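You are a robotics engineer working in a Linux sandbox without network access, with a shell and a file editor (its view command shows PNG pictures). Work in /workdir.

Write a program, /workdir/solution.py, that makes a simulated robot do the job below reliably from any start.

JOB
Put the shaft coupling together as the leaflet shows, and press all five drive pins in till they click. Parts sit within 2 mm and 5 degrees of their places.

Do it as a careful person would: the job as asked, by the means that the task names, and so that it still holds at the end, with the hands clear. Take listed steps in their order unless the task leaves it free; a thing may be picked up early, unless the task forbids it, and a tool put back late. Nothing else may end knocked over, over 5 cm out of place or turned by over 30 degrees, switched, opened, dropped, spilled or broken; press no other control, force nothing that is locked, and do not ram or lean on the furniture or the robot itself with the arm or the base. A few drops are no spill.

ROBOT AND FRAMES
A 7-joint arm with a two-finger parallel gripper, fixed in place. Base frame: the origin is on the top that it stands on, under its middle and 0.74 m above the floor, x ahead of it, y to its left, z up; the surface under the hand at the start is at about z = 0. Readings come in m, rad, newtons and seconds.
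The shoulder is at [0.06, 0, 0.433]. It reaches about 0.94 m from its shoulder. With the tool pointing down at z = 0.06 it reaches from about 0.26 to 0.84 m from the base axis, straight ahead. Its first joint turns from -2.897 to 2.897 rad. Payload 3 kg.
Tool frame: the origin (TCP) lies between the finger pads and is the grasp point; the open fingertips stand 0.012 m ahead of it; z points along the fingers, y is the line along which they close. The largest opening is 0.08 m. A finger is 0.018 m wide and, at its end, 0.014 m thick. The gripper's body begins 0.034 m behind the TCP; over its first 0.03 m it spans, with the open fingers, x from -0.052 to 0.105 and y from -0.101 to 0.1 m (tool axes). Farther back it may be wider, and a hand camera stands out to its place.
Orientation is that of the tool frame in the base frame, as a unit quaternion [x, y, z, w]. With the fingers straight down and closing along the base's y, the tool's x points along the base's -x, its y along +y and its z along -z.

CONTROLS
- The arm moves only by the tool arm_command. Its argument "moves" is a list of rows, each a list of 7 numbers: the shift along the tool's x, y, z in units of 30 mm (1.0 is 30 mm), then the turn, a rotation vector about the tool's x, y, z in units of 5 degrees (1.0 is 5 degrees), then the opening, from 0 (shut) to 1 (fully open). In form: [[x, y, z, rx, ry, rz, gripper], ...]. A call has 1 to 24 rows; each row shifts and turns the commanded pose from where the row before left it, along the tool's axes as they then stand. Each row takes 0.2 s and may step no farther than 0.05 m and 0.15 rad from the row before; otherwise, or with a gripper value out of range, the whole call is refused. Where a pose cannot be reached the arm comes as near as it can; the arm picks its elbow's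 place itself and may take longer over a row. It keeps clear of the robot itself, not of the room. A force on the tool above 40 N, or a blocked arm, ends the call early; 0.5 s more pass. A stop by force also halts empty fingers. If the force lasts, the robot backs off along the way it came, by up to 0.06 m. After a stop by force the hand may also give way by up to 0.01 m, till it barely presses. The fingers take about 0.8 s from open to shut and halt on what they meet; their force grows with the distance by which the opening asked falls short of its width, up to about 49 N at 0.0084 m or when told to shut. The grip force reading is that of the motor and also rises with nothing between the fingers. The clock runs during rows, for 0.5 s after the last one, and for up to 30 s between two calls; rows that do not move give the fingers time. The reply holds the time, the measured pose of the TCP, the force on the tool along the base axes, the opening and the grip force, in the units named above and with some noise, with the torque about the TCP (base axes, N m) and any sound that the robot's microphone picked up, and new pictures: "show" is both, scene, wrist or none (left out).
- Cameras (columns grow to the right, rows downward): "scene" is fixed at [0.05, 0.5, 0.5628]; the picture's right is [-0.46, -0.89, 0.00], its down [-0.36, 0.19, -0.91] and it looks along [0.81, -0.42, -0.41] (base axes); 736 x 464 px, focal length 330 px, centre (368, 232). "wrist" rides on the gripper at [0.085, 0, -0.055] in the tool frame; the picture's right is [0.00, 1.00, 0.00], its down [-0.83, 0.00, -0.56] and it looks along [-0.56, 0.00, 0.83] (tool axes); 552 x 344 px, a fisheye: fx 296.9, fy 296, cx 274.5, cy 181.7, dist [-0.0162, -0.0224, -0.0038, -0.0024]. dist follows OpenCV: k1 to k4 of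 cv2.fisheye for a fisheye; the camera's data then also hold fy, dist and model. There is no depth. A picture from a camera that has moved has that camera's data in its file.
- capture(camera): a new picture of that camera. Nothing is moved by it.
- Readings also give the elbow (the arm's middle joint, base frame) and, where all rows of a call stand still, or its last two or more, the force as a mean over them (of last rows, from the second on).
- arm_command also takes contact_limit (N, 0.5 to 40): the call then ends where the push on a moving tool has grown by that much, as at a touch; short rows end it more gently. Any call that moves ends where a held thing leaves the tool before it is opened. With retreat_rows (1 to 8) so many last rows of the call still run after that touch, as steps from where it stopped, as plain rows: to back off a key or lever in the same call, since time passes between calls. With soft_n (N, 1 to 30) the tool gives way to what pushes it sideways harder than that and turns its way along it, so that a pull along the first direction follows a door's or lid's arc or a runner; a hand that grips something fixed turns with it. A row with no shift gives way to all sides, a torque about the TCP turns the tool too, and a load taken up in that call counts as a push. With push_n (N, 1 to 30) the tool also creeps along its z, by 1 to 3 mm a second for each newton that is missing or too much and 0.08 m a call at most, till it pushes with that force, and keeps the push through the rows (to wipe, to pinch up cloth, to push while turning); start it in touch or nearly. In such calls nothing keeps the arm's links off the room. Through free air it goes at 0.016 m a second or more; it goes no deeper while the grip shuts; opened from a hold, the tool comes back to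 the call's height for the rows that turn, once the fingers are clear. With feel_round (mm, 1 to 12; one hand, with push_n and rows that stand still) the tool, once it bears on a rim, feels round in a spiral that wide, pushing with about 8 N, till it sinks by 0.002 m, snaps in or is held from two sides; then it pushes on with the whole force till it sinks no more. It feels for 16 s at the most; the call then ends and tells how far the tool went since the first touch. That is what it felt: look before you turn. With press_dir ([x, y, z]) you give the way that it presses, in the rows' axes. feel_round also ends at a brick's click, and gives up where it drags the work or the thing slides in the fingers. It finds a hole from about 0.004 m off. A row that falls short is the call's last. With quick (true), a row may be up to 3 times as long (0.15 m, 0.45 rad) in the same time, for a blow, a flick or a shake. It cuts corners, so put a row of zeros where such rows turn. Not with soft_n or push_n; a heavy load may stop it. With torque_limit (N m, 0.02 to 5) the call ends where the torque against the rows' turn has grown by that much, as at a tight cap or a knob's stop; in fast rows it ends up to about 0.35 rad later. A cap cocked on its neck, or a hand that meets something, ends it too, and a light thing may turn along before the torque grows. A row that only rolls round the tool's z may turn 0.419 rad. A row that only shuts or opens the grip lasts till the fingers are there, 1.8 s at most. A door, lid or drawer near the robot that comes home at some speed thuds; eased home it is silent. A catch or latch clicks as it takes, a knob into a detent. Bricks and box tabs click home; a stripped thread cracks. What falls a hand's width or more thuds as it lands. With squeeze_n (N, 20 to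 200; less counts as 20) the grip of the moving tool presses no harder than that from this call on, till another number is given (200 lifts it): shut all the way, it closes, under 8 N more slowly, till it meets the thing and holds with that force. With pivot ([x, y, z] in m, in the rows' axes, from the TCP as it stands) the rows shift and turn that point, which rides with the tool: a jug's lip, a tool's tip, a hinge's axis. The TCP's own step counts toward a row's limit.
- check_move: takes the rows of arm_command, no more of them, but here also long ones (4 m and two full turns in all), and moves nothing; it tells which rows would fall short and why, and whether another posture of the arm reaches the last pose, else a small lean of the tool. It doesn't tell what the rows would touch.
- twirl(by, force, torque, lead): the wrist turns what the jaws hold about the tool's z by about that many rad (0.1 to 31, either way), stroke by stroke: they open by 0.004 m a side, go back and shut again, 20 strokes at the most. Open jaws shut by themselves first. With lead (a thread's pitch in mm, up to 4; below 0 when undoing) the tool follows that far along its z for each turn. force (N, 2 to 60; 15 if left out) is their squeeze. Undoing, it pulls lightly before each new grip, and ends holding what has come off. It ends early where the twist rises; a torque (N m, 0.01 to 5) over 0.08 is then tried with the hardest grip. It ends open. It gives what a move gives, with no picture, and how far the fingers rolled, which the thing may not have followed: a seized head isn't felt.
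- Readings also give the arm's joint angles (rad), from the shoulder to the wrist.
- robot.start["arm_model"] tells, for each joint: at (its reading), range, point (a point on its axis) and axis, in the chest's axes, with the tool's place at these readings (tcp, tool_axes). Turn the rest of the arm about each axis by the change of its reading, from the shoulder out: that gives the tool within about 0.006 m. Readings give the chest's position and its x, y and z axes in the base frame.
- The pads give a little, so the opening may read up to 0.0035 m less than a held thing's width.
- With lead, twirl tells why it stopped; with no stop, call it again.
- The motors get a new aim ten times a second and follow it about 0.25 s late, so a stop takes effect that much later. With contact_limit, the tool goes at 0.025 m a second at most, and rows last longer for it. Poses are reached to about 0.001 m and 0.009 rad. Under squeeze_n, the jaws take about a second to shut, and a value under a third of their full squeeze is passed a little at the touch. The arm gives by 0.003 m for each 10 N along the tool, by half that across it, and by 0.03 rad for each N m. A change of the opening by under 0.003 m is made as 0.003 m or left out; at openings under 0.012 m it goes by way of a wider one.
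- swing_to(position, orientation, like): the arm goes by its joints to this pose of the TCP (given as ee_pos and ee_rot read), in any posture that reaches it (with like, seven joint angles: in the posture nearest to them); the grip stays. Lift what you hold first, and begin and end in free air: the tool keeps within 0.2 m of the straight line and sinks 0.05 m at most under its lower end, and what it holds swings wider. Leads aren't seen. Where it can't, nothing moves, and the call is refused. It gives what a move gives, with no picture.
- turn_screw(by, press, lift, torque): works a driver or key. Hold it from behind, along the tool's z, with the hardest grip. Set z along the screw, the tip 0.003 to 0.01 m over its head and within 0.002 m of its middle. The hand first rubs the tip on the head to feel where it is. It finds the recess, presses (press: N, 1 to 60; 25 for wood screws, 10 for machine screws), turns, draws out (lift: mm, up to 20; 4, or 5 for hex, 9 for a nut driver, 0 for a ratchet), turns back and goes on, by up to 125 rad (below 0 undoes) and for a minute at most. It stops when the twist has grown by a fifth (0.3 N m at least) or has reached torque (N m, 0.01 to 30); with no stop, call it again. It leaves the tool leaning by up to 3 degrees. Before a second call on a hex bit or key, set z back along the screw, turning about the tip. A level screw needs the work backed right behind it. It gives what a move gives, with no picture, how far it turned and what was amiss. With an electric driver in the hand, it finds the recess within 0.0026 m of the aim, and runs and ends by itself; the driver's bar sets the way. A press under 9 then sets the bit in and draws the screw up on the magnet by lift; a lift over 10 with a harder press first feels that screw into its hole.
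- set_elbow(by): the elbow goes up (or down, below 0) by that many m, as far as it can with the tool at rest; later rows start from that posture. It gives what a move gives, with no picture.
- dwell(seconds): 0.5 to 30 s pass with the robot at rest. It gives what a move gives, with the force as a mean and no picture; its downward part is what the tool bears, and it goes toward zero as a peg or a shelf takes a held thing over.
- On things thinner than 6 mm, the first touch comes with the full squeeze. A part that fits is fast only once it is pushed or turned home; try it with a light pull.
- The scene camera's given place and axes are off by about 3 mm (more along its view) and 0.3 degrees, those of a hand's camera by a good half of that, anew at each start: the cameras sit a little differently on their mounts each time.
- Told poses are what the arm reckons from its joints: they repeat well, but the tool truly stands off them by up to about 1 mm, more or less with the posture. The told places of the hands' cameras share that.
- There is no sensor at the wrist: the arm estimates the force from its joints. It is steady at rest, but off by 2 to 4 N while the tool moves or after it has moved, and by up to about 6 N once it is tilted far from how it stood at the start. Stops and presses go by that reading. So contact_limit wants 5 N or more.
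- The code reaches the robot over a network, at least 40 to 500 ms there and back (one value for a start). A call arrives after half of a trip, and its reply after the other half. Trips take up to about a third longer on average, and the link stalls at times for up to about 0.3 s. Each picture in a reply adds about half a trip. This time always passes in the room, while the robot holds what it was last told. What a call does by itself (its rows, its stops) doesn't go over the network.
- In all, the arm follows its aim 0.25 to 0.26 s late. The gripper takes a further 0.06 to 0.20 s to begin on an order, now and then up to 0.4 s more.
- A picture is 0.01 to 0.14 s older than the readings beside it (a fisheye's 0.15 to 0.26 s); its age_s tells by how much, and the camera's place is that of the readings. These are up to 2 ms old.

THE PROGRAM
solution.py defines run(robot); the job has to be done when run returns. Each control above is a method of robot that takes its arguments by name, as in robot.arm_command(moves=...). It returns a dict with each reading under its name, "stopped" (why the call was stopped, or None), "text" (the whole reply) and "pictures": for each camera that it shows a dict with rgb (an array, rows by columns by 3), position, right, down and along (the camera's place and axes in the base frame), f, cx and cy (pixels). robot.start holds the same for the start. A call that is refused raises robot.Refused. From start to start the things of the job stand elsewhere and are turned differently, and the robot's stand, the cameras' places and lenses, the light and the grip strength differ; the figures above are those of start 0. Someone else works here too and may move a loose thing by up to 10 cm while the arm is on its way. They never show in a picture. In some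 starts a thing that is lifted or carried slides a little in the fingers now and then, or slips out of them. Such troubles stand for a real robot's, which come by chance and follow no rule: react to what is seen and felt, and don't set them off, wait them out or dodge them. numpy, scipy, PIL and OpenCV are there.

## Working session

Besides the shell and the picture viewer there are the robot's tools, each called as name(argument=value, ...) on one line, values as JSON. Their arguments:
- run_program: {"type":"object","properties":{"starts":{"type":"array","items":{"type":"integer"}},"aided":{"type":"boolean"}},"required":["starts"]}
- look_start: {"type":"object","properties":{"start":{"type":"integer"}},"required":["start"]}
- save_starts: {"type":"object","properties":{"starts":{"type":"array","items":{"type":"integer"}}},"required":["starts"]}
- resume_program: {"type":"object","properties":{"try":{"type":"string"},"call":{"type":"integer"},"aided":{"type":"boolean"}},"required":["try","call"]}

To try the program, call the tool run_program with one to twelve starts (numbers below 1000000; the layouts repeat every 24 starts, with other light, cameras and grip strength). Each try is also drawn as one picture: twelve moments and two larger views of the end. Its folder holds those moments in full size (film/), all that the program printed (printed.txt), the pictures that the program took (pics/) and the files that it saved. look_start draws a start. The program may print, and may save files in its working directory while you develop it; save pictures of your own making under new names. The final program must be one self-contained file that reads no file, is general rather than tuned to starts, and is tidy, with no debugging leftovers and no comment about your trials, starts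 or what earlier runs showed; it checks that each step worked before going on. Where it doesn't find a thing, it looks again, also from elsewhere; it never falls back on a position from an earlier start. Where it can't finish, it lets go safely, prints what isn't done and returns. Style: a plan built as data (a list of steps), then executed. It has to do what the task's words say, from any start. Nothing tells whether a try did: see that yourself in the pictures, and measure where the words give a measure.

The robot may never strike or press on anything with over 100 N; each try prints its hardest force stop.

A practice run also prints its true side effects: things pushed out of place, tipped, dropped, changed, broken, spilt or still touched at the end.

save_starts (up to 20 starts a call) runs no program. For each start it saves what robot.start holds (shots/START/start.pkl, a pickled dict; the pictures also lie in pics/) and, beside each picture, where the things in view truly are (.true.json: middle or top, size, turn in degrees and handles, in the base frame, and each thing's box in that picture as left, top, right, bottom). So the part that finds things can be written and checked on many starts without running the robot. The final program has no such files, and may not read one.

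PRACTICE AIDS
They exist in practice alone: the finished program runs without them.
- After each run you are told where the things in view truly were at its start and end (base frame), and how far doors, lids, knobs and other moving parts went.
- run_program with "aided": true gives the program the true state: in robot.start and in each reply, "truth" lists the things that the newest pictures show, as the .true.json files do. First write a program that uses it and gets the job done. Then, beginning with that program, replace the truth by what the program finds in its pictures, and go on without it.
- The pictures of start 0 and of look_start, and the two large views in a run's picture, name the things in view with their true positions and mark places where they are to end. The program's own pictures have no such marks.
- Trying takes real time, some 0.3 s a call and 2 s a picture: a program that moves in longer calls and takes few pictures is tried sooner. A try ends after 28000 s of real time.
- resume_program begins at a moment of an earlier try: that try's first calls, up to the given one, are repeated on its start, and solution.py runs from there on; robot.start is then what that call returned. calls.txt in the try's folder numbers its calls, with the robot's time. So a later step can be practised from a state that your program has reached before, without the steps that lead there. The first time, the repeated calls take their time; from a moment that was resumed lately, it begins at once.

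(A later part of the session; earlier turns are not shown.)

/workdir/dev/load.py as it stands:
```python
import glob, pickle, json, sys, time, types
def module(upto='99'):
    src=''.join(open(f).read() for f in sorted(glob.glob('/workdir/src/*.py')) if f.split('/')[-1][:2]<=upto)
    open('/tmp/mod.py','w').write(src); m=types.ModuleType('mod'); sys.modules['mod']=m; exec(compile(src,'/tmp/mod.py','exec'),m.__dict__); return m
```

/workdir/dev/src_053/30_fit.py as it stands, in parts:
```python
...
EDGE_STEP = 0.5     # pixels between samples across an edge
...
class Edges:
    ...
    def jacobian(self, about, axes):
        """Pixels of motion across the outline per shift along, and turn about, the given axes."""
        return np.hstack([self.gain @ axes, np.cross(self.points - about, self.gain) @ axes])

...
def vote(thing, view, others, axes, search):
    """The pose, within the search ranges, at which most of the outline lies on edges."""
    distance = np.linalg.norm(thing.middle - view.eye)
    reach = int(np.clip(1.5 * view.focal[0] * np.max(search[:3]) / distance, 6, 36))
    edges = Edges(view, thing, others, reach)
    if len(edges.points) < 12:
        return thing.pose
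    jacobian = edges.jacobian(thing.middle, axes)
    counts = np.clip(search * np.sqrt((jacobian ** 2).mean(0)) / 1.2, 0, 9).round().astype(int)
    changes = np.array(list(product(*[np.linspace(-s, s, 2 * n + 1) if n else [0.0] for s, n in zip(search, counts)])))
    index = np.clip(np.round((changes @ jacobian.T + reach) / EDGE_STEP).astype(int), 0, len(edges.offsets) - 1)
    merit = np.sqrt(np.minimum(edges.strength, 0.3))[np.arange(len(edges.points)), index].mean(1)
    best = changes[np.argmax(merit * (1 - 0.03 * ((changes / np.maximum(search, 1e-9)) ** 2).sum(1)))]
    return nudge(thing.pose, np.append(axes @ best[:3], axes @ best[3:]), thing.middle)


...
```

```bash
cd /workdir; sed -n 381,730p src/70_job.py
```

```text
        self.lower(stance.work, (0.02, 0.005, 0.0))
        self.arm.move(hold, stride=0.004, contact_limit=TOUCH_N)
        if gap(self.arm.tool, hold)[0] > 0.004:
            self.planner.barred.append(stance.work)
        self.arm.set_jaws(0.0)
        in_hand = inverse(self.arm.tool) @ thing.pose
        self.arm.move(stance.work, stride=0.004, contact_limit=NUDGE_N)
        thing.pose = self.arm.tool @ in_hand
        self.arm.set_jaws(opening)
        if thing.on_its_head:   # a finger pushes it over
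            self.arm.glide(shift(z=0.025) @ self.arm.tool, stride=0.008)
            self.arm.move(self.arm.tool @ shift(y=opening / 2 + 0.012), stride=0.004, contact_limit=TOUCH_N)
            thing.pose = spot(*self.arm.tool[:2, 3], heading(-hold[:3, 1])) @ laid_down(thing.kind)
        self.withdraw(stance.lift)

    def shove_off(self, thing):
        """Push the coupling away from a thing that it covers or hems in."""
        stance, end, step = self.planner.shove(self.steel, thing)
        self.arm.set_jaws(SHOVE_OPENING)
        self.hover(stance)
        self.lower(stance.work, (stance.lift, 0.0))
        stuck = self.arm.move(end, stride=0.003, contact_limit=SHOVE_N)
        self.bench.relocate(self.steel, step @ self.steel.pose)
        self.arm.glide(shift(*-0.3 * step[:3, 3]) @ self.arm.tool, stride=0.004)
        self.withdraw(stance.lift)
        if stuck:
            raise Setback("the coupling doesn't slide")
        self.bench.relocate(self.top, self.fit_half(self.top, self.look_down_on(self.steel, 1)))

    def under_flange(self, thing):
        x, y, z = thing.middle - self.steel.pose[:3, 3]
        return np.hypot(x, y) < 0.06 and z < 0.02

    def uncover(self, kind):
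        """Look under the flange for a part of this kind, and push the coupling off it; False if none shows there."""
        views = self.look_down_on(self.steel, 1)
        self.bench.relocate(self.top, self.fit_level(self.top, views, 0.012, 8 * DEG))
        known = [thing for thing in self.bench.things if not self.under_flange(thing) or thing.kind != kind]
        pose = find_under_flange(kind, views + self.look_under(), self.steel, known)
        if pose is None:
            return False
        self.bench.things = known + [Thing(kind, pose)]
        self.shove_off(self.bench.things[-1])
        return True

    def insert(self, work, way_in, lift, offsets):
        """Lead the held part into its slot, trying beside the aim if it lands on the rim."""
        self.lower(work, [lift])
        for offset in apply(turn(2, heading(work[:3, 1])), offsets):
            aim = shift(*offset) @ work
            self.arm.glide(shift(z=way_in + 0.006) @ aim, stride=0.005)
            self.lower(aim, [way_in + 0.0025])
            self.arm.move(aim, stride=0.0015, contact_limit=INSERT_N)
            self.require_held()
            if self.arm.tool[2, 3] - aim[2, 3] < HANDLING[self.held.kind].short:
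                return True
            self.arm.glide(shift(z=0.004) @ self.arm.tool, stride=0.004)
        self.arm.glide(shift(z=lift) @ work)
        return False

    def check_grip(self):
        """See that the part is still held, and how; returns the view."""
        view = self.view()
        self.require_held()
        self.measure_grip(view)
        return view

    def approach(self, stance, slot, spin):
        """Take the held part to its host. The heavy half is carried low and comes in level from the side."""
        run_up = self.planner.run_up(stance, self.held, self.grip) if self.held.kind == "alloy" else None
        if run_up is not None:
            with suppress(Impasse):
                offset, joints = run_up
                self.travel(joints)
                self.check_grip()
                self.arm.glide(offset @ release_pose(slot, spin, self.grip))
                return
        self.hover(stance)

    def mate(self, stance, slot, spin):
        """Measure both the held part and its host, and bring them together."""
        aside = HANDLING[self.held.kind].aside
        self.approach(stance, slot, spin)
        for look, offsets in enumerate(PROBES):
            if aside or look:
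                self.arm.glide(viewpoint(release_pose(slot, spin, self.grip), stance.lift, aside))
            view = self.check_grip()
            self.bench.relocate(slot.host, self.fit_level(slot.host, [view], 0.007, 4 * DEG))
            if self.insert(release_pose(slot, spin, self.grip), entry(slot, self.grip), stance.lift, offsets):
                return
        raise Setback(f"the {self.held.kind} doesn't go in")

    def place(self, stance, slot, spin):
        if slot.host is None:
            self.hover(stance)
            self.lower(stance.work, [stance.lift])
            self.arm.move(shift(z=0.0007) @ stance.work, stride=0.002, contact_limit=INSERT_N)
            self.require_held()
        else:
            self.mate(stance, slot, spin)
        self.arm.set_jaws(self.grip.width + 0.010)
        self.held.pose, self.held.slot = slot.pose @ spin, slot if slot.host else None
        self.held = None
        self.withdraw(stance.lift)

    def bear_down(self, work, force, till_click):
        """Push with a growing force, which is then kept up, till the work pose is reached; False if it isn't."""
        push = 0.0
        for _ in range(45):
            push = self.arm.sink(np.clip((force - push) * 0.00015, -0.001, 0.003))
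            clicked = self.arm.clicked
            arrived = self.arm.tool[2, 3] - work[2, 3] < (0.004 if clicked else 0.002)
            if push is None or arrived and (clicked or not till_click) and push > force * (0.4 if clicked else 0.7):
                break
        return arrived

    def push_down(self, thing, seat, force):
        """Push a thing down with the shut fingertips; returns whether it got to its seat."""
        self.arm.set_jaws(0.0)
        top, lift = shift(*seat[:3, 3] + thing.shape.length * UP), thing.pose[2, 3] - seat[2, 3] + 0.008
        rated = [(stance.cost + 3 * abs(tilt), stance) for tilt in np.array([0, 12, -12, 25, -22, 35]) * DEG
                 for stance in self.planner.stances(
                     top @ SPINS @ pointing(tilt) @ shift(0.009 * np.sign(tilt), 0, -0.012), lift, 0.0, thing)]
        if not rated:
            raise Setback(f"no way to reach the top of the {thing.kind}")
        stance = min(rated, key=lambda pair: pair[0] + 0.05 * np.abs(pair[1].joints - self.arm.joints).sum())[1]
        self.hover(stance)
        host = self.fit_level(thing.host, [self.view()], 0.004, 3 * DEG)
        work = shift(*(host - thing.host.pose)[:2, 3]) @ stance.work
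        self.bench.relocate(thing.host, host)
        self.arm.clicked, till_click = False, thing.kind == "pin"
        for _ in range(3):
            self.lower(work, (lift, lift - 0.004))
            seated = self.bear_down(work, force, till_click)
            self.arm.glide(shift(z=lift) @ self.arm.tool, stride=0.008)
            if seated and (self.arm.clicked or not till_click):
                break
        if seated:
            thing.pose = shift(z=seat[2, 3] - thing.slot.pose[2, 3]) @ thing.slot.pose
        else:
            self.planner.barred.append(stance.work)
        self.arm.glide(stance.hover)
        return seated

    # --- Steps -------------------------------------------------------------------------------

    def open_slots(self, kind):
        if kind == "bush":
            slots = [Slot(shift(x, y, POCKET_FLOOR), self.steel, hole, STEEL_TOP - POCKET_FLOOR)
                     for hole, (x, y) in enumerate(BOLT_CIRCLE)]
        elif kind == "pin":
            slots = [Slot(shift(x, y, PIN_LOOSE), self.top, hole, FLANGE - PIN_LOOSE, HUB_LIFT)
                     for hole, (x, y) in enumerate(BOLT_CIRCLE)]
        else:
            slots = [Slot(shift(z=STEEL_TOP - SPIGOT if kind == "plug" else COLLAR_TOP), self.steel, 0, SPIGOT)]
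        taken = [thing.slot.hole for thing in self.bench.all(kind) if thing.done]
        return [slot for slot in slots if slot.hole not in taken]

    def hardest_first(self, slots):
        """Pin holes in the order of filling: those that a leaning hand reaches well stay free the longest."""
        pin = Thing("pin", laid_down("pin"))
        rated = self.planner.places(pin, standing_grips(pin)[0][1], slots)
        return sorted(slots, key=lambda slot: -min((s.cost for s, at, _ in rated if at is slot), default=np.inf))

    def make_room(self):
        """Move away the pins that would be hard to get at beside the finished coupling."""
        later = Planner(self.bench.plus(Thing("alloy", self.open_slots("alloy")[0].pose)), self.arm)
        for pin in self.bench.all("pin"):
            for _ in range(3):
                awkward = later.awkwardness(pin) if gap(pin.pose, self.steel.pose)[0] < 0.25 else 0.0
                if awkward < 3.5 or awkward < self.planner.awkwardness(pin) + 1.0:
                    break
                transfer = self.planner.transfer([pin], self.planner.stopovers(pin, lying=True))
                if transfer is not None and self.pick(transfer):
                    self.place(transfer.place, transfer.slot, transfer.spin)

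    def seat(self, kind, count):
        """Bring parts of this kind into their places until so many are there."""
        for _ in range(10):
            waiting = [thing for thing in self.bench.all(kind) if not thing.done]
            if len(self.bench.all(kind)) - len(waiting) >= count:
                return
            if kind in ("bush", "pin") and all(map(self.under_flange, waiting)) and self.uncover(kind):
                continue
            if not waiting:
                raise Setback(f"no {kind} in sight")
            goals, halfway = self.open_slots(kind), []
            if kind == "pin":
                waiting = [pin for pin in waiting if pin.slot] or waiting
                goal, *halfway = self.hardest_first(goals)
                goals = [goal]
            if kind == "alloy":
                views = self.look_down_on(waiting[0], 2 if waiting[0].floor else 1)
                waiting[0].pose = self.fit_half(waiting[0], views)
                self.turn_to_keyway(waiting[0], views)
            transfer = self.planner.next_transfer(waiting, goals, halfway)
            if transfer is None:
                if self.planner.awkwardness(waiting[0]) < np.inf or waiting[0].slot:
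                    raise Setback(f"no way to take a {kind} to its place")
                self.set_free(waiting[0])
            elif self.pick(transfer):
                self.place(transfer.place, transfer.slot, transfer.spin)
                if transfer.slot in goals:
                    self.check_seat(transfer.thing, self.view())
        raise Setback(f"the {kind} doesn't get to its place")

    def check_seat(self, thing, view):
        """Count the thing as done if it sits as it should, or a push gets it there; else it will be set again."""
        seat, pose = thing.pose, self.fit_seated(thing, view)
        if thing.kind == "alloy":
            seen = replace(thing, pose=pose)
            thing.done = (gap(pose, seat)[0] < 0.002 and abs(wrap(seen.yaw - thing.yaw)) < 1.2 * DEG
                          and abs(bolt_circle_turn(seen, [view])) < 5 * DEG and keyway(seen, [view]) in (0, None))
            thing.pose = spot(*pose[:2, 3], seen.yaw, seat[2, 3]) if thing.done else pose
        elif thing.kind != "pin" and pose[2, 3] - seat[2, 3] > 0.003:
            thing.pose = pose
            thing.done = self.push_down(thing, seat, NUDGE_N)
        else:
            thing.done = True

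    def press(self, count):
        """Press pins home until so many have clicked."""
        while len(self.pressed) < count:
            self.seat("alloy", 1)
            self.seat("pin", len(self.pressed) + 1)
            pin = next(pin for pin in self.bench.all("pin") if pin.done and pin not in self.pressed)
            if not self.push_down(pin, shift(z=PIN_HOME - PIN_LOOSE) @ pin.slot.pose, PRESS_N):
                self.balks += 1
                if not self.pressed and self.balks % 2 == 0:    # there may be no bush under the hole: start over
                    self.take_off(pin)
                    self.take_off(self.top)
                raise Setback("the pin doesn't click home")
            self.pressed.append(pin)
            if not self.arm.clicked:
                print(f"Pin {len(self.pressed)} is all the way down, but three full pushes brought no click.")

    def look_over(self):
        """See that every pin's head shows where it is when pressed home; the hub may hide it from one side."""
        views = self.look_down_on(self.steel, 2)
        for pin in self.pressed:
            if max(self.best_fit(pin, [view], [pin.pose], 0.002, 0.0)[1] for view in views) < CERTAIN:
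                raise Setback("a pin doesn't show in its hole")

    def move_clear(self):
        self.arm.glide(shift(z=0.08) @ self.arm.tool)

    # --- When a step fails -------------------------------------------------------------------

    def let_go(self):
        """Get the hand off the work, and set down whatever it holds on a free spot."""
        if self.held is not None and not self.holding():
            self.arm.set_jaws(self.grip.opening)
            self.held = None
        thing = self.held
        self.arm.move(shift(z=0.03) @ self.arm.tool, stride=0.008)
        if thing is not None:
            thing.pose = self.arm.tool @ inverse(self.grip.pose)
            upright, lying = np.eye(4), laid_down(thing.kind)
            for rest in {"alloy": [upright], "pin": [lying, TOPPLING]}.get(thing.kind, [upright, lying]):
                options = self.planner.places(thing, self.grip, self.planner.bench_slots(thing, rest))
                if options:
                    self.place(*options[0])
                    return
            raise Setback(f"no place to set the {thing.kind} down")

    def take_off(self, thing):
        """Take a part out of its slot again and set it down on the bench."""
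        for _ in range(3):
            transfer = self.planner.transfer([thing], [thing.slot])
            if transfer is not None and self.pick(transfer):
                self.let_go()
                return
        raise Setback(f"no way to take the {thing.kind} off again")

    def take_stock(self, kind, views):
        """See afresh which of the open slots for a kind hold a part."""
        self.bench.things = [thing for thing in self.bench.things if thing.kind != kind or thing.done]
        stock = []
        for slot in self.open_slots(kind):
            thing = Thing(kind, slot.pose, slot)
            for view in views if all(shows_top(thing, view) for view in views) else []:
                with suppress(Setback):
                    self.fit_seated(thing, view, LIKELY)
                    stock.append(thing)
                    break
        self.bench.things += stock
        return stock

    def recover(self):
        """Put down what is held, and find out anew where everything is."""
        self.let_go()
        self.survey()
        views, due = self.look_down_on(self.steel, 2), self.due
        strays = [alloy for alloy in self.bench.all("alloy") if not alloy.done]
        if all(gap(alloy.pose, self.steel.pose)[0] > 0.125 for alloy in strays):    # else it hides the steel half
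            self.bench.relocate(self.top, self.fit_half(self.top, views))
        stock = self.take_stock(due, views)
        self.read_map()
        if due == "pin" and self.missing(due):
            self.search_bore(views)
        for stand in [self.top] + self.bench.all("block"):
            self.search_on_top_of(stand, due)
        for thing in stock if due in ("bush", "plug") else []:
            self.check_seat(thing, views[-1])


@dataclass
class Step:
    words: str
    action: callable
    arguments: tuple = ()


PLAN = [
    Step("map the bench", Job.survey),
    Step("measure the steel half and its keyway", Job.study_steel),
    Step("move away pins that the coupling would hem in", Job.make_room),
    *[Step(f"put bush {n} into a pocket", Job.seat, ("bush", n)) for n in range(1, 6)],
    Step("put the plug into the bore", Job.seat, ("plug", 1)),
    Step("put the alloy half on, keyway over keyway", Job.seat, ("alloy", 1)),
    *[step for n in range(1, 6) for step in (Step(f"set pin {n} into its hole", Job.seat, ("pin", n)),
                                             Step(f"press pin {n} till it clicks", Job.press, (n,)))],
    Step("look the coupling over", Job.look_over),
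    Step("move clear", Job.move_clear),
]
ATTEMPTS = 12


def carry_out(job, step):
    for attempt in range(ATTEMPTS):
        try:
            if attempt:
                job.recover()
            step.action(job, *step.arguments)
            return True
        except Setback as setback:
            print(f"{step.words}: {setback}")
    return False


def run(robot):
    job = Job(robot)
    for index, step in enumerate(PLAN):
        if not carry_out(job, step):
            with suppress(Setback):
                job.let_go()
                job.arm.glide(shift(z=0.08) @ job.arm.tool)
            print("Not done: " + "; ".join(step.words for step in PLAN[index:]))
            return
    print("The coupling is assembled and all five pins are pressed home.")
```

```bash
cd /workdir; cat dev/common.py; cat dev/t_mem.py; cat dev/debug.py; cat dev/faults3.py; cat dev/resume.py; ls runs | tail -20
```

```text
import sys; sys.path.insert(0,'/workdir/dev')
from load import *
import numpy as np, cv2
np.set_printoptions(precision=2,suppress=True,linewidth=200)
NAMES={'leaflet':'shaft','steel':'steel','alloy':'alloy','block':'pin b','plug':'centr','bush':'buffe','pin':'drive'}
KIND={v:k for k,v in NAMES.items()}
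def campose(p):
    C=np.eye(4); C[:3,3]=p['position']; u,_,v=np.linalg.svd(np.array([p['right'],p['down'],p['along']]).T); C[:3,:3]=u@v; return C
def mount(st):
    from scipy.spatial.transform import Rotation
    T=np.eye(4); T[:3,3]=st['ee_pos']; T[:3,:3]=Rotation.from_quat(st['ee_rot']).as_matrix()
    return np.linalg.inv(T)@campose(st['pictures']['wrist'])
def overlay(m,view,things,others=(),scale=3,box=None,col=(0,255,0)):
    im=cv2.resize(view.rgb[...,::-1].copy(),None,fx=scale,fy=scale,interpolation=cv2.INTER_CUBIC); allp=[]
    for t in things:
        e=m.Edges(view,t,[o for o in others if o is not t],3); allp.append(e.pixels)
        for p in e.pixels: cv2.circle(im,tuple(np.round((p+.5)*scale-.5).astype(int).tolist()),0,col,-1)
    if box:
        c=(np.vstack(allp).mean(0)*scale).astype(int) if len(np.vstack(allp)) else np.array(im.shape[1::-1])//2
        x=np.clip(c[0]-box//2,0,im.shape[1]-box); y=np.clip(c[1]-box//2,0,im.shape[0]-box); im=im[y:y+box,x:x+box]
    return im
def sheet(ims,n,name='pics/a.png'):
    ims=list(ims)
    while len(ims)%n: ims.append(ims[0]*0)
    cv2.imwrite('/workdir/'+name,np.vstack([np.hstack(ims[i:i+n]) for i in range(0,len(ims),n)]))
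class FakeRobot:
    class Refused(Exception): pass
def load_job(m,s):
    st,things,leaf,posts,inland=pickle.load(open(f'/workdir/dev/maps/map{s}.pkl','rb')); r=FakeRobot(); r.start=st; j=m.Job(r); b=j.bench
    b.things=[m.Thing(k,p) for k,p in things]; b.leaflet,b.posts,b.inland=leaf,posts,inland; j.steel=b.all('steel')[0]; return j
def draw_map(m,things,leaf,posts,S=520,label=''):
    im=np.full((int(1.0*S),int(1.25*S),3),255,np.uint8); px=lambda p:(int((0.8-p[1])*S),int((1.0-p[0])*S))
    col={'pin':(0,0,0),'bush':(0,100,255),'plug':(0,180,200),'block':(60,140,60),'steel':(90,90,90),'alloy':(190,190,190)}
    for k,pose in things:
        sh=m.SHAPES[k]
        for part in [m.Shape(drums=[d]) for d in sh.drums] or [sh]:
            cv2.fillConvexPoly(im,cv2.convexHull(np.array([px(p) for p in m.apply(pose,part.skin())])),col[k])
    if leaf is not None: cv2.polylines(im,[cv2.convexHull(np.array([px(p) for p in m.apply(leaf,m.LEAFLET_SKIN)]))],True,(255,0,0))
    for c in posts: cv2.circle(im,px(c),int(.015*S),(0,255-int(c[2]*1000),255),1)
    cv2.polylines(im,[cv2.convexHull(np.array([px(p) for p in m.STAND.skin()]))],True,(0,0,0)); cv2.putText(im,label,(5,20),0,.7,(0,0,0)); im[0]=im[:,0]=0
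    return im
class Log:
    def __init__(s,m,run):
        s.m=m; s.L=pickle.load(open(glob.glob(f'/workdir/runs/{run}*/log.pkl')[-1],'rb')); s.pics={e[1]:e for e in s.L if e[0]=='pic'}; s.fits=[e for e in s.L if e[0]=='fit']
        last=s.pics[max(s.pics)]; s.wood,s.mount=last[5],last[6]; s.cache={}
    def view(s,n):
        if n not in s.cache:
            e=s.pics[n]; p=dict(e[2]); p['rgb']=cv2.imdecode(p['rgb'],1); v=s.m.View(p,e[3],e[4],s.wood if e[5] is None else e[5],s.mount); v.truth=p['truth']; s.cache[n]=v
        return s.cache[n]
    def case(s,f,pose=None):
        m=s.m; others=[m.Thing(k,p) for k,p,h in f[5]]; host=[o for o,x in zip(others,f[5]) if x[2]]
        return m.Thing(f[2],f[3] if pose is None else pose,m.Slot(np.eye(4),host[0]) if host else None),[s.view(n) for n in f[4]],others
    def find(s,who,n,kind=None): return [f for f in s.fits if f[1]==who and f[4][-1]==n and kind in(None,f[2])]
def dots(m,view,things,others,scale,box,cols=((0,255,0),(255,0,255))):
    im=cv2.resize(np.clip(view.rgb[...,::-1]*(110/np.median(view.rgb[...,1])),0,255).astype(np.uint8),None,fx=scale,fy=scale,interpolation=cv2.INTER_CUBIC); allp=[]
    for t,col in zip(things,cols):
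        e=m.Edges(view,t,others,3); allp.append(e.pixels)
        for p in e.pixels: cv2.circle(im,tuple(np.round((p+.5)*scale-.5).astype(int).tolist()),1,col,-1)
    a=np.vstack(allp); c=((a.max(0)+a.min(0))/2*scale).astype(int) if len(a) else np.array(im.shape[1::-1])//2
    x=np.clip(c[0]-box//2,0,im.shape[1]-box); y=np.clip(c[1]-box//2,0,im.shape[0]-box); return im[y:y+box,x:x+box]
def job_from_log(m,L,e):
    r=FakeRobot(); r.start=L.L[0][1]; j=m.Job(r); b=j.bench
    b.things=[m.Thing(k,p) for k,p in e[1]]; b.leaflet,b.posts,b.inland=e[2],e[3],e[4].astype(float); j.steel=b.all('steel')[0]; return j
def job_at(m,L,n=None,entry=None):
    """job in the state at the start of plan step n (or of the last one)"""
    d=[e[2] for e in L.L if e[0]=='state' and n in(None,e[1])][-1]
    r=FakeRobot(); r.start=dict(L.L[0][1]); r.start['joint angles']=list(d['joints']); j=m.Job(r); b=j.bench
    b.things=[m.Thing(k,p,None,dn) for k,p,dn,_ in d['things']]
    for t,(_,_,_,sl) in zip(b.things,d['things']): t.slot=sl and m.Slot(sl[0],b.things[sl[1]],*sl[2:])
    b.leaflet,b.posts,b.inland=d['leaflet'],d['posts'],d['inland'].astype(float); j.steel=b.all('steel')[0]; j.pressed=[b.things[i] for i in d['pressed']]
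    return j
from common import *
import tracemalloc,time
m=module(); L=Log(m,'060_start218'); worst={}
for f in L.fits:
    if f[8] is None: continue
    key=(f[1],f[2],tuple(np.round(f[8],3)))
    if key in worst: continue
    t,v,o=L.case(f); tracemalloc.start(); t0=time.time(); m.fit(t,v,o,f[6],f[7],f[8]); worst[key]=(tracemalloc.get_traced_memory()[1]/1e6,time.time()-t0); tracemalloc.stop()
for k,v in sorted(worst.items(),key=lambda x:-x[1][0])[:5]: print(k[:2],v)


# ===== development tracing (not part of the final program) =====
import pickle as _pk, time as _time, traceback as _tb
np.set_printoptions(precision=2, suppress=True, linewidth=200)
_T0 = _time.time(); _LOG = []; _JOB = []; _NV = [0]
_KIND = {'steel': 'steel', 'alloy': 'alloy', 'centr': 'plug', 'buffe': 'bush', 'drive': 'pin', 'pin b': 'block'}
_OUT = open('trace.txt', 'w'); _ALL = open('all.txt', 'w')
def _say(*a):
    print(f"[{_JOB[0].arm.reading['time']:.0f}]", *a, file=_OUT, flush=True)
def _tilt(T): return np.degrees(np.arcsin(np.clip(T[2, 0], -1, 1)))
_fit0 = fit; _QUIET = [False]
def fit(thing, views, others, doubt, axes=np.eye(3), search=None, mount_error=None):
    pose, sup = _fit0(thing, views, others, doubt, axes, search, mount_error)
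    t = Thing(thing.kind, pose); tr = ''
    c = [x for x in getattr(views[-1], 'truth', None) or [] if _KIND.get(x['name'][:5]) == thing.kind]
    if c:
        x = min(c, key=lambda x: np.linalg.norm(t.middle - x['centre'])); tr = f"TRUE-ERR {(t.middle - x['centre']) * 1000}"
        if thing.kind in ('steel', 'alloy'): tr += f" yaw {wrap(t.yaw - x['yaw'] * DEG) / DEG:.1f}"
    import sys; who = sys._getframe(1).f_code.co_name
    if who == 'refined': who = 'fit_level'; _QUIET[0] = search[0] == 0.012 and thing.kind in ('bush', 'plug', 'pin')
    else: _QUIET[0] = False
    if _QUIET[0]: return pose, sup
    rv = Rotation.from_matrix(pose[:3, :3] @ thing.pose[:3, :3].T).as_rotvec() @ axes / DEG
    _say(f"  {who} {thing.kind} v{views[-1].number} sup {sup:.2f} d {(t.middle - thing.middle) @ axes * 1000} r {rv}", tr, '' if mount_error is None else f'mount {mount_error[:3] * 1000} {mount_error[3:] / DEG}')
    _LOG.append(('fit', who, thing.kind, thing.pose.copy(), [v.number for v in views], [(o.kind, o.pose.copy(), o is thing.host) for o in others], list(doubt), axes, search, pose.copy(), sup))
    return pose, sup
_pic0 = Arm.picture
def _picture(self):
    p = _pic0(self); _NV[0] += 1; p['number'] = _NV[0]; p['truth'] = self.reading.get('truth')
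    q = dict(p); q['rgb'] = cv2.imencode('.png', p['rgb'])[1]
    _LOG.append(('pic', _NV[0], q, self.tool, self.opening, _JOB[0].wood, _JOB[0].mount_error.copy())); return p
Arm.picture = _picture
_view0 = View.__init__
def _view(self, picture, *a):
    _view0(self, picture, *a); self.number = picture['number']; self.truth = picture['truth']
View.__init__ = _view
_call0 = Arm.call
def _call(self, control, **k):
    try: r = _call0(self, control, **k)
    except Refusal as e: _say('    REFUSED', str(e)[:80], self.joints, np.array(k.get('like', []))); raise
    rd = self.reading
    print(f"[{rd['time']:.1f}]", control, len(k.get('moves', [])), {a: b for a, b in k.items() if a not in ('moves', 'position', 'orientation', 'like')}, 'at', np.array(rd['ee_pos']) * 1000, 'F', rd['ft_force'], 'T', rd['ft_torque'], 'o', rd['opening'], 'q', self.joints, (r or '')[:60], file=_ALL, flush=True)
    odd = [l for l in rd['text'].split('\n') if 'heard' in l or 'reach' in l or 'short' in l]
    if r or odd: _say('   ', control, 'STOP' if r else '', (r or '').replace('the force on the tool changed by as much as was asked','TOUCH').split('; the commanded')[0], odd, 'F', rd['ft_force'], 'at', np.array(rd['ee_pos']) * 1000)
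    if control == 'swing_to' and np.abs(self.joints - k['like']).max() > 0.15: _say('    swing posture', np.array(k['like']), '->', self.joints)
    return r
Arm.call = _call
def _wrap(cls, name, before=None, after=None):
    f = getattr(cls, name)
    def g(self, *a, **k):
        if before: before(self, *a, **k)
        t0 = _time.process_time()
        try: r = f(self, *a, **k)
        except Setback as e:
            if not getattr(e, 'told', 0): _say('!! SETBACK in', name, e); e.told = 1
            raise
        if after: after(self, r, _time.process_time() - t0, *a, **k)
        return r
    setattr(cls, name, g)
_init0 = Job.__init__
def _init(self, robot): _init0(self, robot); _JOB[:] = [self]; _LOG.append(('start', {k: v for k, v in robot.start.items() if k != 'pictures'}))
Job.__init__ = _init
def _mapped(s, r, dt, *a):
    _say(f'map {dt:.0f}s', ' '.join(f'{t.kind}{"L" * int(t.lying)}({t.middle[0]:.3f},{t.middle[1]:.3f})' for t in s.bench.things if not t.slot), 'posts', len(s.bench.posts), 'leaflet', s.bench.leaflet is not None)
    _LOG.append(('map', [(t.kind, t.pose.copy()) for t in s.bench.things], s.bench.leaflet, s.bench.posts, s.bench.inland.astype(np.float16)))
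_wrap(Job, 'read_map', after=_mapped)
_wrap(Planner, 'next_transfer', after=lambda s, t, dt, *a: t and _say(f'PLAN w{t.grip.width * 1000:.0f} {t.thing.kind} at {t.thing.middle * 1000} -> {t.slot.host.kind + str(t.slot.hole) if t.slot.host else "bench"} cost {t.cost:.1f} ({t.pick.cost:.1f},{t.place.cost:.1f}) tilts {_tilt(t.pick.work):.0f},{_tilt(t.place.work):.0f} q {t.pick.joints} {t.place.joints} {dt:.1f}s'))
_wrap(Planner, 'way', after=lambda s, w, dt, *a: len(w) > 1 and _say('   vias', len(w) - 1, f'{dt:.1f}s'))
_wrap(Job, 'insert', after=lambda s, r, dt, work, way_in, *o: _say('  insert', r, f'way {way_in * 1000:.1f} off', (s.arm.tool - work)[:3, 3] * 1000, 'F', s.arm.reading['ft_force']))
_wrap(Job, 'pick', after=lambda s, r, dt, t: _say('  pick', r, s.arm.opening))
_wrap(Job, 'push_down', after=lambda s, r, dt, *a: _say('  push', r))
for _n in ('seat', 'press', 'survey', 'study_steel', 'recover', 'move_clear'): _wrap(Job, _n)
_wrap(Job, 'take_stock', after=lambda s, r, dt, kind, v: _say('  stock', kind, [t.slot.hole for t in r]))
_wrap(Job, 'search_on_top_of', after=lambda s, r, dt, st, kind: [_say('  ON TOP', t.kind, t.middle) for t in s.bench.all(kind) if not t.slot and t.middle[2] > .026])
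_wrap(Job, 'best_fit', after=lambda s, r, dt, t, v, g, *a: len(g) > 3 and _say(f'  ANY REST {t.kind} v{v[0].number} sup {r[1]:.2f}', Thing(t.kind, r[0]).middle * 1000, r[0][:3, 2]))
_wrap(Planner, 'drag', after=lambda s, r, dt, t: r and _say(f'DRAG {t.kind} at {t.middle * 1000} cost {r[0].cost:.1f} tilt {_tilt(r[1]):.0f} opening {r[2]:.3f}'))
_wrap(Job, 'draw_out', after=lambda s, r, dt, t, *a: _say('  drawn to', t.middle * 1000))
_wrap(Planner, 'shove', after=lambda s, r, dt, st, t: _say(f'SHOVE off {t.kind} at {t.middle * 1000} cost {r[0].cost:.1f} tilt {_tilt(r[1]):.0f} step {r[2][:3, 3] * 1000} {dt:.0f}s'))
_wrap(Job, 'look_under', after=lambda s, r, dt: _say('  low views', [v.number for v in r]))
_wrap(Job, 'uncover', after=lambda s, r, dt, k: _say('  uncover', r, s.steel.pose[:3, 3] * 1000))
_RESUME = None
_carry0 = carry_out
def carry_out(job, step):
    n = PLAN.index(step); b = job.bench
    if _RESUME and n < _RESUME[1]: return True
    if _RESUME and n == _RESUME[1]:
        d = [e[2] for e in _pk.load(open(_RESUME[0], 'rb')) if e[:2] == ('state', n)][0]
        b.things = [Thing(k, p, None, dn) for k, p, dn, _ in d['things']]
        for t, (_, _, _, sl) in zip(b.things, d['things']): t.slot = sl and Slot(sl[0], b.things[sl[1]], *sl[2:])
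        b.leaflet, b.posts, b.inland = d['leaflet'], d['posts'], d['inland'].astype(float); job.steel = b.all('steel')[0]
        job.wood, job.mount_error, job.surveys, job.arm.jaws = d['wood'], d['mount'], d['surveys'], d['jaws']; job.pressed = [b.things[i] for i in d['pressed']]
    if job.steel and job.held is None:
        ix = {id(t): i for i, t in enumerate(b.things)}
        _LOG.append(('state', n, dict(things=[(t.kind, t.pose.copy(), t.done, t.slot and (t.slot.local, ix[id(t.host)], t.slot.hole, t.slot.depth, t.slot.lift)) for t in b.things], leaflet=b.leaflet, posts=b.posts,
            inland=b.inland.astype(np.float16), wood=job.wood, mount=job.mount_error.copy(), surveys=job.surveys, jaws=job.arm.jaws, pressed=[ix[id(t)] for t in job.pressed], time=job.arm.reading['time'], joints=job.arm.joints)))
    _say('STEP', n, step.words)
    if _RESUME and n >= _RESUME[2]: raise SystemExit
    return _carry0(job, step)
_run0 = run
def run(robot):
    if _RESUME: robot.start = {**[e[1] for e in _pk.load(open(_RESUME[0], 'rb')) if e[0] == 'start'][0], **robot.start}
    try: _run0(robot)
    except SystemExit: pass
    except Exception: _say(_tb.format_exc()); print(_tb.format_exc()[-600:])
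    finally:
        _say('END cpu', round(_time.process_time()), 'real', round(_time.time() - _T0)); _pk.dump(_LOG, open('log.pkl', 'wb'))

# ===== dev only: let go at a random moment of the mating, to practise the recovery =====
_RNG = []; _ARMED = [None]; _mate0 = Job.mate; _move0 = Arm.move; _DROPS = {}
def _mate(self, stance, slot, spin):
    if not _RNG: _RNG.append(np.random.default_rng(int(abs(self.steel.pose[0, 3]) * 1e6)))
    rng = _RNG[0]; kind = self.held.kind; n = _DROPS.get(kind, 0)
    if rng.random() < {'bush': .25, 'plug': .8, 'alloy': 1.0, 'pin': .25}[kind] and n < (2 if kind in ('bush', 'pin') else 1):
        _DROPS[kind] = n + 1
        _ARMED[0] = (slot, rng.choice([rng.uniform(0.002, slot.depth), slot.depth + rng.uniform(0, 0.012), slot.depth + rng.uniform(0.012, 0.045)]))
    try: return _mate0(self, stance, slot, spin)
    finally: _ARMED[0] = None
def _move(self, goal, stride=0.015, **o):
    job = _JOB[0]
    if _ARMED[0] and job.held is not None:
        slot, h = _ARMED[0]; g = inverse(job.grip.pose); a, b = self.tool @ g, goal @ g
        za, zb = a[2, 3] - slot.pose[2, 3], b[2, 3] - slot.pose[2, 3]
        if zb < h and gap(b, slot.pose)[0] < 0.12:
            u = np.clip((za - h) / (za - zb + 1e-9), 0, 1) if za > h else _RNG[0].uniform(0, 1)
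            part = goal.copy(); part[:3, 3] = self.tool[:3, 3] + u * (goal - self.tool)[:3, 3]
            _move0(self, part, stride, **o); _ARMED[0] = None
            _say('FAULT', job.held.kind, 'from seat', (self.tool @ g - slot.pose)[:3, 3] * 1000, 'depth', slot.depth)
            self.set_jaws(job.grip.opening + 0.01)
            raise Setback('dropped on purpose')
    return _move0(self, goal, stride, **o)
Job.mate = _mate; Arm.move = _move
"""python dev/resume.py TRY STEP [ENDSTEP] [extra.py]: dev build that resumes; prints the call number"""
import sys,pickle,subprocess,glob
d=glob.glob(f'/workdir/runs/{sys.argv[1]}*')[0]; n=int(sys.argv[2]); end=int(sys.argv[3]) if sys.argv[3:] else 99
t=[e[2]['time'] for e in pickle.load(open(d+'/log.pkl','rb')) if e[:2]==('state',n)][0]
call=min((abs(float(l.split()[1])-t),int(l.split()[0])) for l in open(d+'/calls.txt'))
subprocess.run(['./build.sh','dev'],cwd='/workdir')
open('/workdir/solution.py','a').write(f"\n_RESUME = ({d+'/log.pkl'!r}, {n}, {end})\n"+''.join(open(f).read() for f in sys.argv[4:]))
print(d.split('/')[-1],'call',call)
056_start211
057_start211
058_start200
058_start201
058_start211
059_start201
059_start203
059_start207
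060_start207
060_start212
060_start213
060_start214
060_start215
060_start216
060_start217
060_start218
060_start219
060_start220
060_start221
060_start222
```

```bash
cd /workdir; export OMP_NUM_THREADS=1; python - <<'E'
p='src/30_fit.py'; s=open(p).read()
old=s[s.index("    index = np.clip(np.round((changes @ jacobian.T"):s.index("    best = changes[np.argmax(merit")]
new='''    power, rows, merits = np.sqrt(np.minimum(edges.strength, 0.3)), np.arange(len(edges.points)), []
    for batch in np.array_split(changes, len(changes) // 1000 + 1):
        index = np.round((batch @ jacobian.T + reach) / EDGE_STEP).astype(int)
        merits.append(power[rows, np.clip(index, 0, len(edges.offsets) - 1)].mean(1))
    merit = np.concatenate(merits)
'''
s=s.replace(old,new); open(p,'w').write(s)
E
sed -n 50,70p src/30_fit.py; ./build.sh; cd dev; cat load.py; python t_mem.py
```

```text
        return self.offsets[best] + EDGE_STEP * fraction, peak.any(1) * ramp(top, EDGE_FLOOR, 3 * EDGE_FLOOR)


def vote(thing, view, others, axes, search):
    """The pose, within the search ranges, at which most of the outline lies on edges."""
    distance = np.linalg.norm(thing.middle - view.eye)
    reach = int(np.clip(1.5 * view.focal[0] * np.max(search[:3]) / distance, 6, 36))
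    edges = Edges(view, thing, others, reach)
    if len(edges.points) < 12:
        return thing.pose
    jacobian = edges.jacobian(thing.middle, axes)
    counts = np.clip(search * np.sqrt((jacobian ** 2).mean(0)) / 1.2, 0, 9).round().astype(int)
    changes = np.array(list(product(*[np.linspace(-s, s, 2 * n + 1) if n else [0.0] for s, n in zip(search, counts)])))
    power, rows, merits = np.sqrt(np.minimum(edges.strength, 0.3)), np.arange(len(edges.points)), []
    for batch in np.array_split(changes, len(changes) // 1000 + 1):
        index = np.round((batch @ jacobian.T + reach) / EDGE_STEP).astype(int)
        merits.append(power[rows, np.clip(index, 0, len(edges.offsets) - 1)].mean(1))
    merit = np.concatenate(merits)
    best = changes[np.argmax(merit * (1 - 0.03 * ((changes / np.maximum(search, 1e-9)) ** 2).sum(1)))]
    return nudge(thing.pose, np.append(axes @ best[:3], axes @ best[3:]), thing.middle)

import glob, pickle, json, sys, time, types
def module(upto='99'):
    src=''.join(open(f).read() for f in sorted(glob.glob('/workdir/src/*.py')) if f.split('/')[-1][:2]<=upto)
    open('/tmp/mod.py','w').write(src); m=types.ModuleType('mod'); sys.modules['mod']=m; exec(compile(src,'/tmp/mod.py','exec'),m.__dict__); return m
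('measure_grip', 'alloy') (20.072325, 0.3633582592010498)
('fit_level', 'steel') (9.02354, 0.07666397094726562)
('fit_level', 'alloy') (8.842044, 0.0677790641784668)
('fit_level', 'steel') (6.196104, 0.06285262107849121)
('fit_level', 'steel') (5.974184, 0.06562638282775879)
```

```bash
cd /workdir; sed -i "s/_say('END cpu', round(_time.process_time()), 'real', round(_time.time() - _T0))/_say('END cpu', round(_time.process_time()), 'real', round(_time.time() - _T0), 'rss', __import__('resource').getrusage(0).ru_maxrss \/\/ 1024)/" dev/debug.py; grep -n "END cpu" dev/debug.py | cut -c1-200; grep -v "fit_level\|measure_grip\|vias" runs/060_start207/trace.txt | cut -c1-230 | sed -n 1,90p
```

```text
107:        _say('END cpu', round(_time.process_time()), 'real', round(_time.time() - _T0), 'rss', __import__('resource').getrusage(0).ru_maxrss // 1024); _pk.dump(_LOG, open('log.pkl', 'wb'))
[0] STEP 0 map the bench
[32] map 4s steel(0.237,0.265) alloy(0.305,0.069) block(0.427,0.058) plug(0.434,0.318) bush(0.330,0.504) bush(0.296,0.668) bush(0.341,0.440) bush(0.412,0.393) bush(0.500,0.616) pinL(0.391,-0.133) pinL(0.392,0.259) pinL(0.529,-0.07
[32] STEP 1 measure the steel half and its keyway
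[58]   study_steel steel v10 sup 0.95 d [0.61 1.07 0.  ] r [ 0.   -0.   -0.05]  mount [ 1.95  1.05 -5.27] [-0.07 -0.03  0.01]
[58] map 4s steel(0.237,0.269) alloy(0.305,0.071) block(0.430,0.060) plug(0.432,0.322) bush(0.330,0.508) bush(0.340,0.441) bush(0.297,0.671) bush(0.412,0.394) bush(0.503,0.620) pinL(0.393,-0.132) pinL(0.460,0.247) pinL(0.392,0.261
[58] STEP 2 move away pins that the coupling would hem in
[58] STEP 3 put bush 1 into a pocket
[58] PLAN w22 bush at [340.23 441.46  10.05] -> steel0 cost 1.6 (0.0,0.9) tilts 15,15 q [ 1.01  0.71  0.    2.   -0.02  0.69 -0.03] [ 0.95  0.31 -0.    2.61  0.    0.48  0.  ] 3.9s
[87]   pick True 0.0205
[136] map 4s steel(0.197,0.235) alloy(0.305,0.071) block(0.430,0.059) plug(0.433,0.320) bush(0.108,0.517) bush(0.294,0.673) bush(0.412,0.395) bush(0.329,0.506) bush(0.500,0.621) pinL(0.393,-0.133) pinL(0.460,0.248) pinL(0.393,0.26
[154]   stock bush []
[154] map 4s steel(0.195,0.235) alloy(0.305,0.071) block(0.430,0.059) plug(0.433,0.320) bush(0.108,0.517) bush(0.294,0.673) bush(0.412,0.395) bush(0.329,0.506) bush(0.500,0.621) pinL(0.393,-0.133) pinL(0.460,0.248) pinL(0.393,0.26
[154] PLAN w22 bush at [412.32 394.68  10.05] -> steel0 cost 1.8 (0.0,0.8) tilts 30,30 q [ 0.85  0.87  0.    1.67 -0.01  1.12 -0.02] [ 1.    0.35 -0.    2.55  0.01  0.76  0.  ] 2.5s
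[171]   ANY REST bush v22 sup 0.77 [412.06 395.97  10.08] [-0. -0.  1.]
[180]   pick True 0.0209
[185] FAULT bush from seat [ 4.33  7.72 46.23] depth 0.016
[187] !! SETBACK in insert dropped on purpose
[226] map 4s steel(0.196,0.235) alloy(0.306,0.072) block(0.430,0.060) plug(0.435,0.321) bush(0.293,0.672) bush(0.329,0.507) bush(0.106,0.518) bush(0.498,0.616) pinL(0.529,-0.071) pinL(0.393,-0.133) pinL(0.459,0.247) pinL(0.393,0.2
[250] map 7s steel(0.196,0.235) alloy(0.306,0.072) block(0.430,0.060) plug(0.435,0.321) bush(0.106,0.518) bush(0.329,0.507) bush(0.294,0.673) bush(0.498,0.621) pinL(0.529,-0.071) pinL(0.459,0.247) pinL(0.393,-0.133) pinL(0.393,0.2
[270]   fit_seated bush v37 sup 0.54 d [1.25 1.32 4.51] r [-0.59  0.84  0.  ]  
[270]   fit_seated bush v38 sup 0.27 d [-1.   -0.26  5.84] r [-0.14 -0.16 -0.  ]  
[270]   stock bush []
[270] map 7s steel(0.196,0.235) alloy(0.306,0.072) block(0.430,0.060) plug(0.435,0.321) bush(0.106,0.518) bush(0.329,0.507) bush(0.294,0.673) bush(0.498,0.621) pinL(0.529,-0.071) pinL(0.459,0.247) pinL(0.393,-0.133) pinL(0.393,0.2
[270]   ON TOP bush [0.23 0.26 0.06]
[270]   ON TOP bush [0.23 0.26 0.06]
[270] PLAN w22 bush at [226.23 258.51  56.08] -> steel1 cost 1.7 (0.0,0.9) tilts 30,30 q [ 1.01  0.35  0.    2.55 -0.03  0.76 -0.01] [ 1.18  0.33  0.04  2.59 -0.23  0.74 -0.08] 2.7s
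[290]   ANY REST bush v39 sup 0.96 [226.72 257.83  52.62] [ 0.59  0.48 -0.65]
[290]   pick False 0.0317
[290] PLAN w22 bush at [106.47 517.93  10.05] -> steel1 cost 1.8 (0.0,0.9) tilts 30,30 q [ 1.49  0.85  0.    1.72 -0.04  1.1  -0.04] [ 1.17  0.34  0.02  2.58 -0.12  0.75 -0.04] 2.6s
[306]   pick True 0.0209
[316]   insert True way 7.4 off [-0.06 -0.2   0.08] F [1.2, -0.4, 0.1]
[322]   fit_seated bush v42 sup 0.90 d [-0.13 -0.27  0.44] r [ 0.28 -0.09 -0.  ]  
[322] STEP 4 put bush 2 into a pocket
[322] PLAN w22 bush at [328.58 506.99  10.05] -> steel0 cost 1.8 (0.0,0.9) tilts 30,30 q [ 1.08  0.99 -0.    1.44  0.02  1.24  0.02] [ 0.99  0.35 -0.    2.55  0.01  0.77  0.  ] 1.6s
[328]   ANY REST bush v43 sup 0.76 [329.05 508.46  10.06] [-0. -0.  1.]
[338]   pick True 0.0209
[349]     arm_command STOP stopped in row 1: the force on the tool passed its limit at 40 N (the readings are from after the stop) [] F [2.7, -0.5, 1.8] at [229.  261.7  77.1]
[349] !! SETBACK in insert the arm was stopped: stopped in row 1: the force on the tool passed its limit at 40 N (the readings are from after the stop); the commanded pose is now the measured one
[397] map 3s steel(0.196,0.235) alloy(0.305,0.071) block(0.430,0.060) plug(0.433,0.323) bush(0.234,0.474) bush(0.296,0.671) bush(0.502,0.619) pinL(0.393,-0.133) pinL(0.392,0.261) pinL(0.459,0.247) pinL(0.530,-0.071) pinL(0.486,0.1
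[419] map 6s steel(0.196,0.235) alloy(0.305,0.071) block(0.430,0.060) plug(0.433,0.323) bush(0.295,0.673) bush(0.234,0.474) bush(0.501,0.619) pinL(0.393,-0.133) pinL(0.392,0.261) pinL(0.459,0.247) pinL(0.529,-0.071) pinL(0.487,0.1
[439]   fit_seated bush v57 sup 0.50 d [1.54 0.32 3.62] r [-0.09  0.84 -0.01]  
[439]   fit_seated bush v58 sup 0.42 d [-0.87 -0.59  5.16] r [ 0.33 -0.3   0.  ]  
[439]   stock bush []
[439] map 7s steel(0.194,0.233) alloy(0.305,0.071) block(0.430,0.060) plug(0.433,0.323) bush(0.295,0.673) bush(0.234,0.474) bush(0.501,0.619) pinL(0.393,-0.133) pinL(0.392,0.261) pinL(0.459,0.247) pinL(0.529,-0.071) pinL(0.487,0.1
[439]   ON TOP bush [0.23 0.25 0.06]
[439]   ON TOP bush [0.23 0.25 0.06]
[439] PLAN w22 bush at [226.24 251.93  55.6 ] -> steel4 cost 2.6 (0.0,1.7) tilts 30,30 q [ 0.98  0.34 -0.01  2.57  0.07  0.75  0.03] [ 0.9   0.29 -0.02  2.68  0.07  0.7   0.01] 1.9s
[460]   ANY REST bush v59 sup 0.96 [224.77 254.49  52.08] [ 0.57  0.42 -0.7 ]
[460]   pick False 0.0324
[460] PLAN w22 bush at [234.11 473.84  10.05] -> steel0 cost 1.7 (0.0,0.9) tilts 30,30 q [ 1.22  0.82  0.    1.79 -0.    1.06 -0.  ] [ 0.99  0.35 -0.    2.56  0.02  0.76  0.01] 2.0s
[466]   ANY REST bush v60 sup 0.78 [232.66 474.98  10.1 ] [-0. -0.  1.]
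[475]   pick True 0.0209
[486]     arm_command STOP stopped in row 5: TOUCH [] F [2.3, -1.0, 2.3] at [228.2 258.2  72.8]
[490]     arm_command STOP stopped in row 4: TOUCH [] F [2.8, 0.9, 0.0] at [227.2 257.3  74.2]
[495]     arm_command STOP stopped in row 5: TOUCH [] F [3.1, 0.8, 0.8] at [227.  256.8  74.8]
[500]     arm_command STOP stopped in row 5: TOUCH [] F [1.8, 2.0, 1.5] at [228.3 256.8  73.4]
[505]     arm_command STOP stopped in row 4: TOUCH [] F [1.8, 1.0, 0.4] at [228.5 257.8  73.3]
[507]   insert False way 8.0 off [-0.85 -0.68 22.04] F [2.0, 1.0, -2.0]
[516]     arm_command STOP stopped in row 6: TOUCH [] F [1.6, -0.8, 0.3] at [227.9 254.2  73.3]
[521]     arm_command STOP stopped in row 5: TOUCH [] F [2.9, 0.3, -0.2] at [226.3 253.7  74.7]
[526]     arm_command STOP stopped in row 6: TOUCH [] F [1.7, 1.2, -0.5] at [228.1 253.7  73.3]
[531]     arm_command STOP stopped in row 5: TOUCH [] F [1.7, 2.1, 0.9] at [228.1 253.9  73.5]
[536]     arm_command STOP stopped in row 4: TOUCH [] F [3.9, 1.4, 0.6] at [227.2 254.5  74. ]
[540]     arm_command STOP stopped in row 4: TOUCH [] F [3.5, 0.4, 1.6] at [225.4 254.7  75.5]
[545]     arm_command STOP stopped in row 6: TOUCH [] F [2.4, 1.3, 1.0] at [226.5 251.6  73.9]
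[550]     arm_command STOP stopped in row 4: TOUCH [] F [1.5, 2.6, 1.8] at [228.9 251.2  74.3]
[555]     arm_command STOP stopped in row 5: TOUCH [] F [2.0, -0.5, 1.1] at [228.3 254.4  73.1]
[557]   insert False way 8.4 off [-0.05 -0.28 22.84] F [0.8, 0.0, -1.6]
[604] map 3s steel(0.192,0.229) alloy(0.305,0.071) block(0.430,0.060) plug(0.434,0.322) bush(0.312,0.434) bush(0.500,0.621) bush(0.294,0.673) pinL(0.393,-0.133) pinL(0.460,0.248) pinL(0.530,-0.071) pinL(0.392,0.261) pinL(0.486,0.1
[626] map 7s steel(0.192,0.229) alloy(0.305,0.071) block(0.430,0.060) plug(0.434,0.322) bush(0.293,0.673) bush(0.312,0.434) bush(0.500,0.620) pinL(0.393,-0.133) pinL(0.460,0.248) pinL(0.392,0.261) pinL(0.530,-0.071) pinL(0.486,0.1
[646]   fit_seated bush v75 sup 0.51 d [ 1.41 -0.03  2.69] r [0.   0.61 0.  ]  
[646]   fit_seated bush v76 sup 0.47 d [-0.82 -0.66  5.48] r [ 0.32 -0.09  0.  ]  
[646]   stock bush []
[646] map 6s steel(0.189,0.226) alloy(0.305,0.071) block(0.430,0.060) plug(0.434,0.322) bush(0.293,0.673) bush(0.312,0.434) bush(0.500,0.620) pinL(0.393,-0.133) pinL(0.460,0.248) pinL(0.392,0.261) pinL(0.530,-0.071) pinL(0.486,0.1
[646]   ON TOP bush [0.22 0.24 0.06]
[646]   ON TOP bush [0.22 0.24 0.06]
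[646] PLAN w22 bush at [222.29 242.48  55.77] -> steel4 cost 2.8 (0.1,1.9) tilts 30,30 q [ 0.97  0.33 -0.01  2.6   0.07  0.74  0.02] [0.82 0.27 0.04 2.72 0.09 0.67 0.05] 2.4s
[666]   ANY REST bush v77 sup 1.00 [221.9  244.48  51.94] [ 0.53  0.36 -0.77]
[666]   pick False 0.0324
[666] PLAN w22 bush at [311.77 433.81  10.05] -> steel0 cost 1.8 (0.0,0.9) tilts 30,30 q [ 1.05  0.81  0.    1.8  -0.    1.06 -0.  ] [ 0.99  0.33  0.01  2.59 -0.06  0.74 -0.02] 1.6s
[681]   pick True 0.0209
[690]     arm_command STOP stopped in row 1: the force on the tool passed its limit at 40 N (the readings are from after the stop) [] F [2.9, 0.5, 3.1] at [225.4 249.2  77.4]
[690] !! SETBACK in insert the arm was stopped: stopped in row 1: the force on the tool passed its limit at 40 N (the readings are from after the stop); the commanded pose is now the measured one
[738] map 3s steel(0.189,0.225) alloy(0.305,0.072) block(0.430,0.060) plug(0.434,0.320) bush(0.293,0.673) bush(0.325,0.449) bush(0.498,0.616) pinL(0.529,-0.071) pinL(0.393,-0.133) pinL(0.459,0.247) pinL(0.393,0.262) pinL(0.488,0.1
[765] map 6s steel(0.189,0.225) alloy(0.305,0.072) block(0.430,0.060) plug(0.435,0.321) bush(0.325,0.449) bush(0.296,0.673) bush(0.498,0.621) pinL(0.530,-0.071) pinL(0.459,0.247) pinL(0.393,-0.133) pinL(0.393,0.262) pinL(0.488,0.1
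[785]   fit_seated bush v93 sup 0.58 d [ 1.23 -0.11  2.8 ] r [ 0.13  0.53 -0.  ]  
[785]   fit_seated bush v94 sup 0.40 d [-0.74 -0.71  5.37] r [ 0.23 -0.08  0.  ]  
[785]   stock bush []
[785] map 7s steel(0.189,0.225) alloy(0.305,0.072) block(0.430,0.060) plug(0.435,0.321) bush(0.325,0.449) bush(0.296,0.673) bush(0.498,0.621) pinL(0.530,-0.071) pinL(0.459,0.247) pinL(0.393,-0.133) pinL(0.393,0.262) pinL(0.488,0.1
[785]   ON TOP bush [0.22 0.25 0.06]
```

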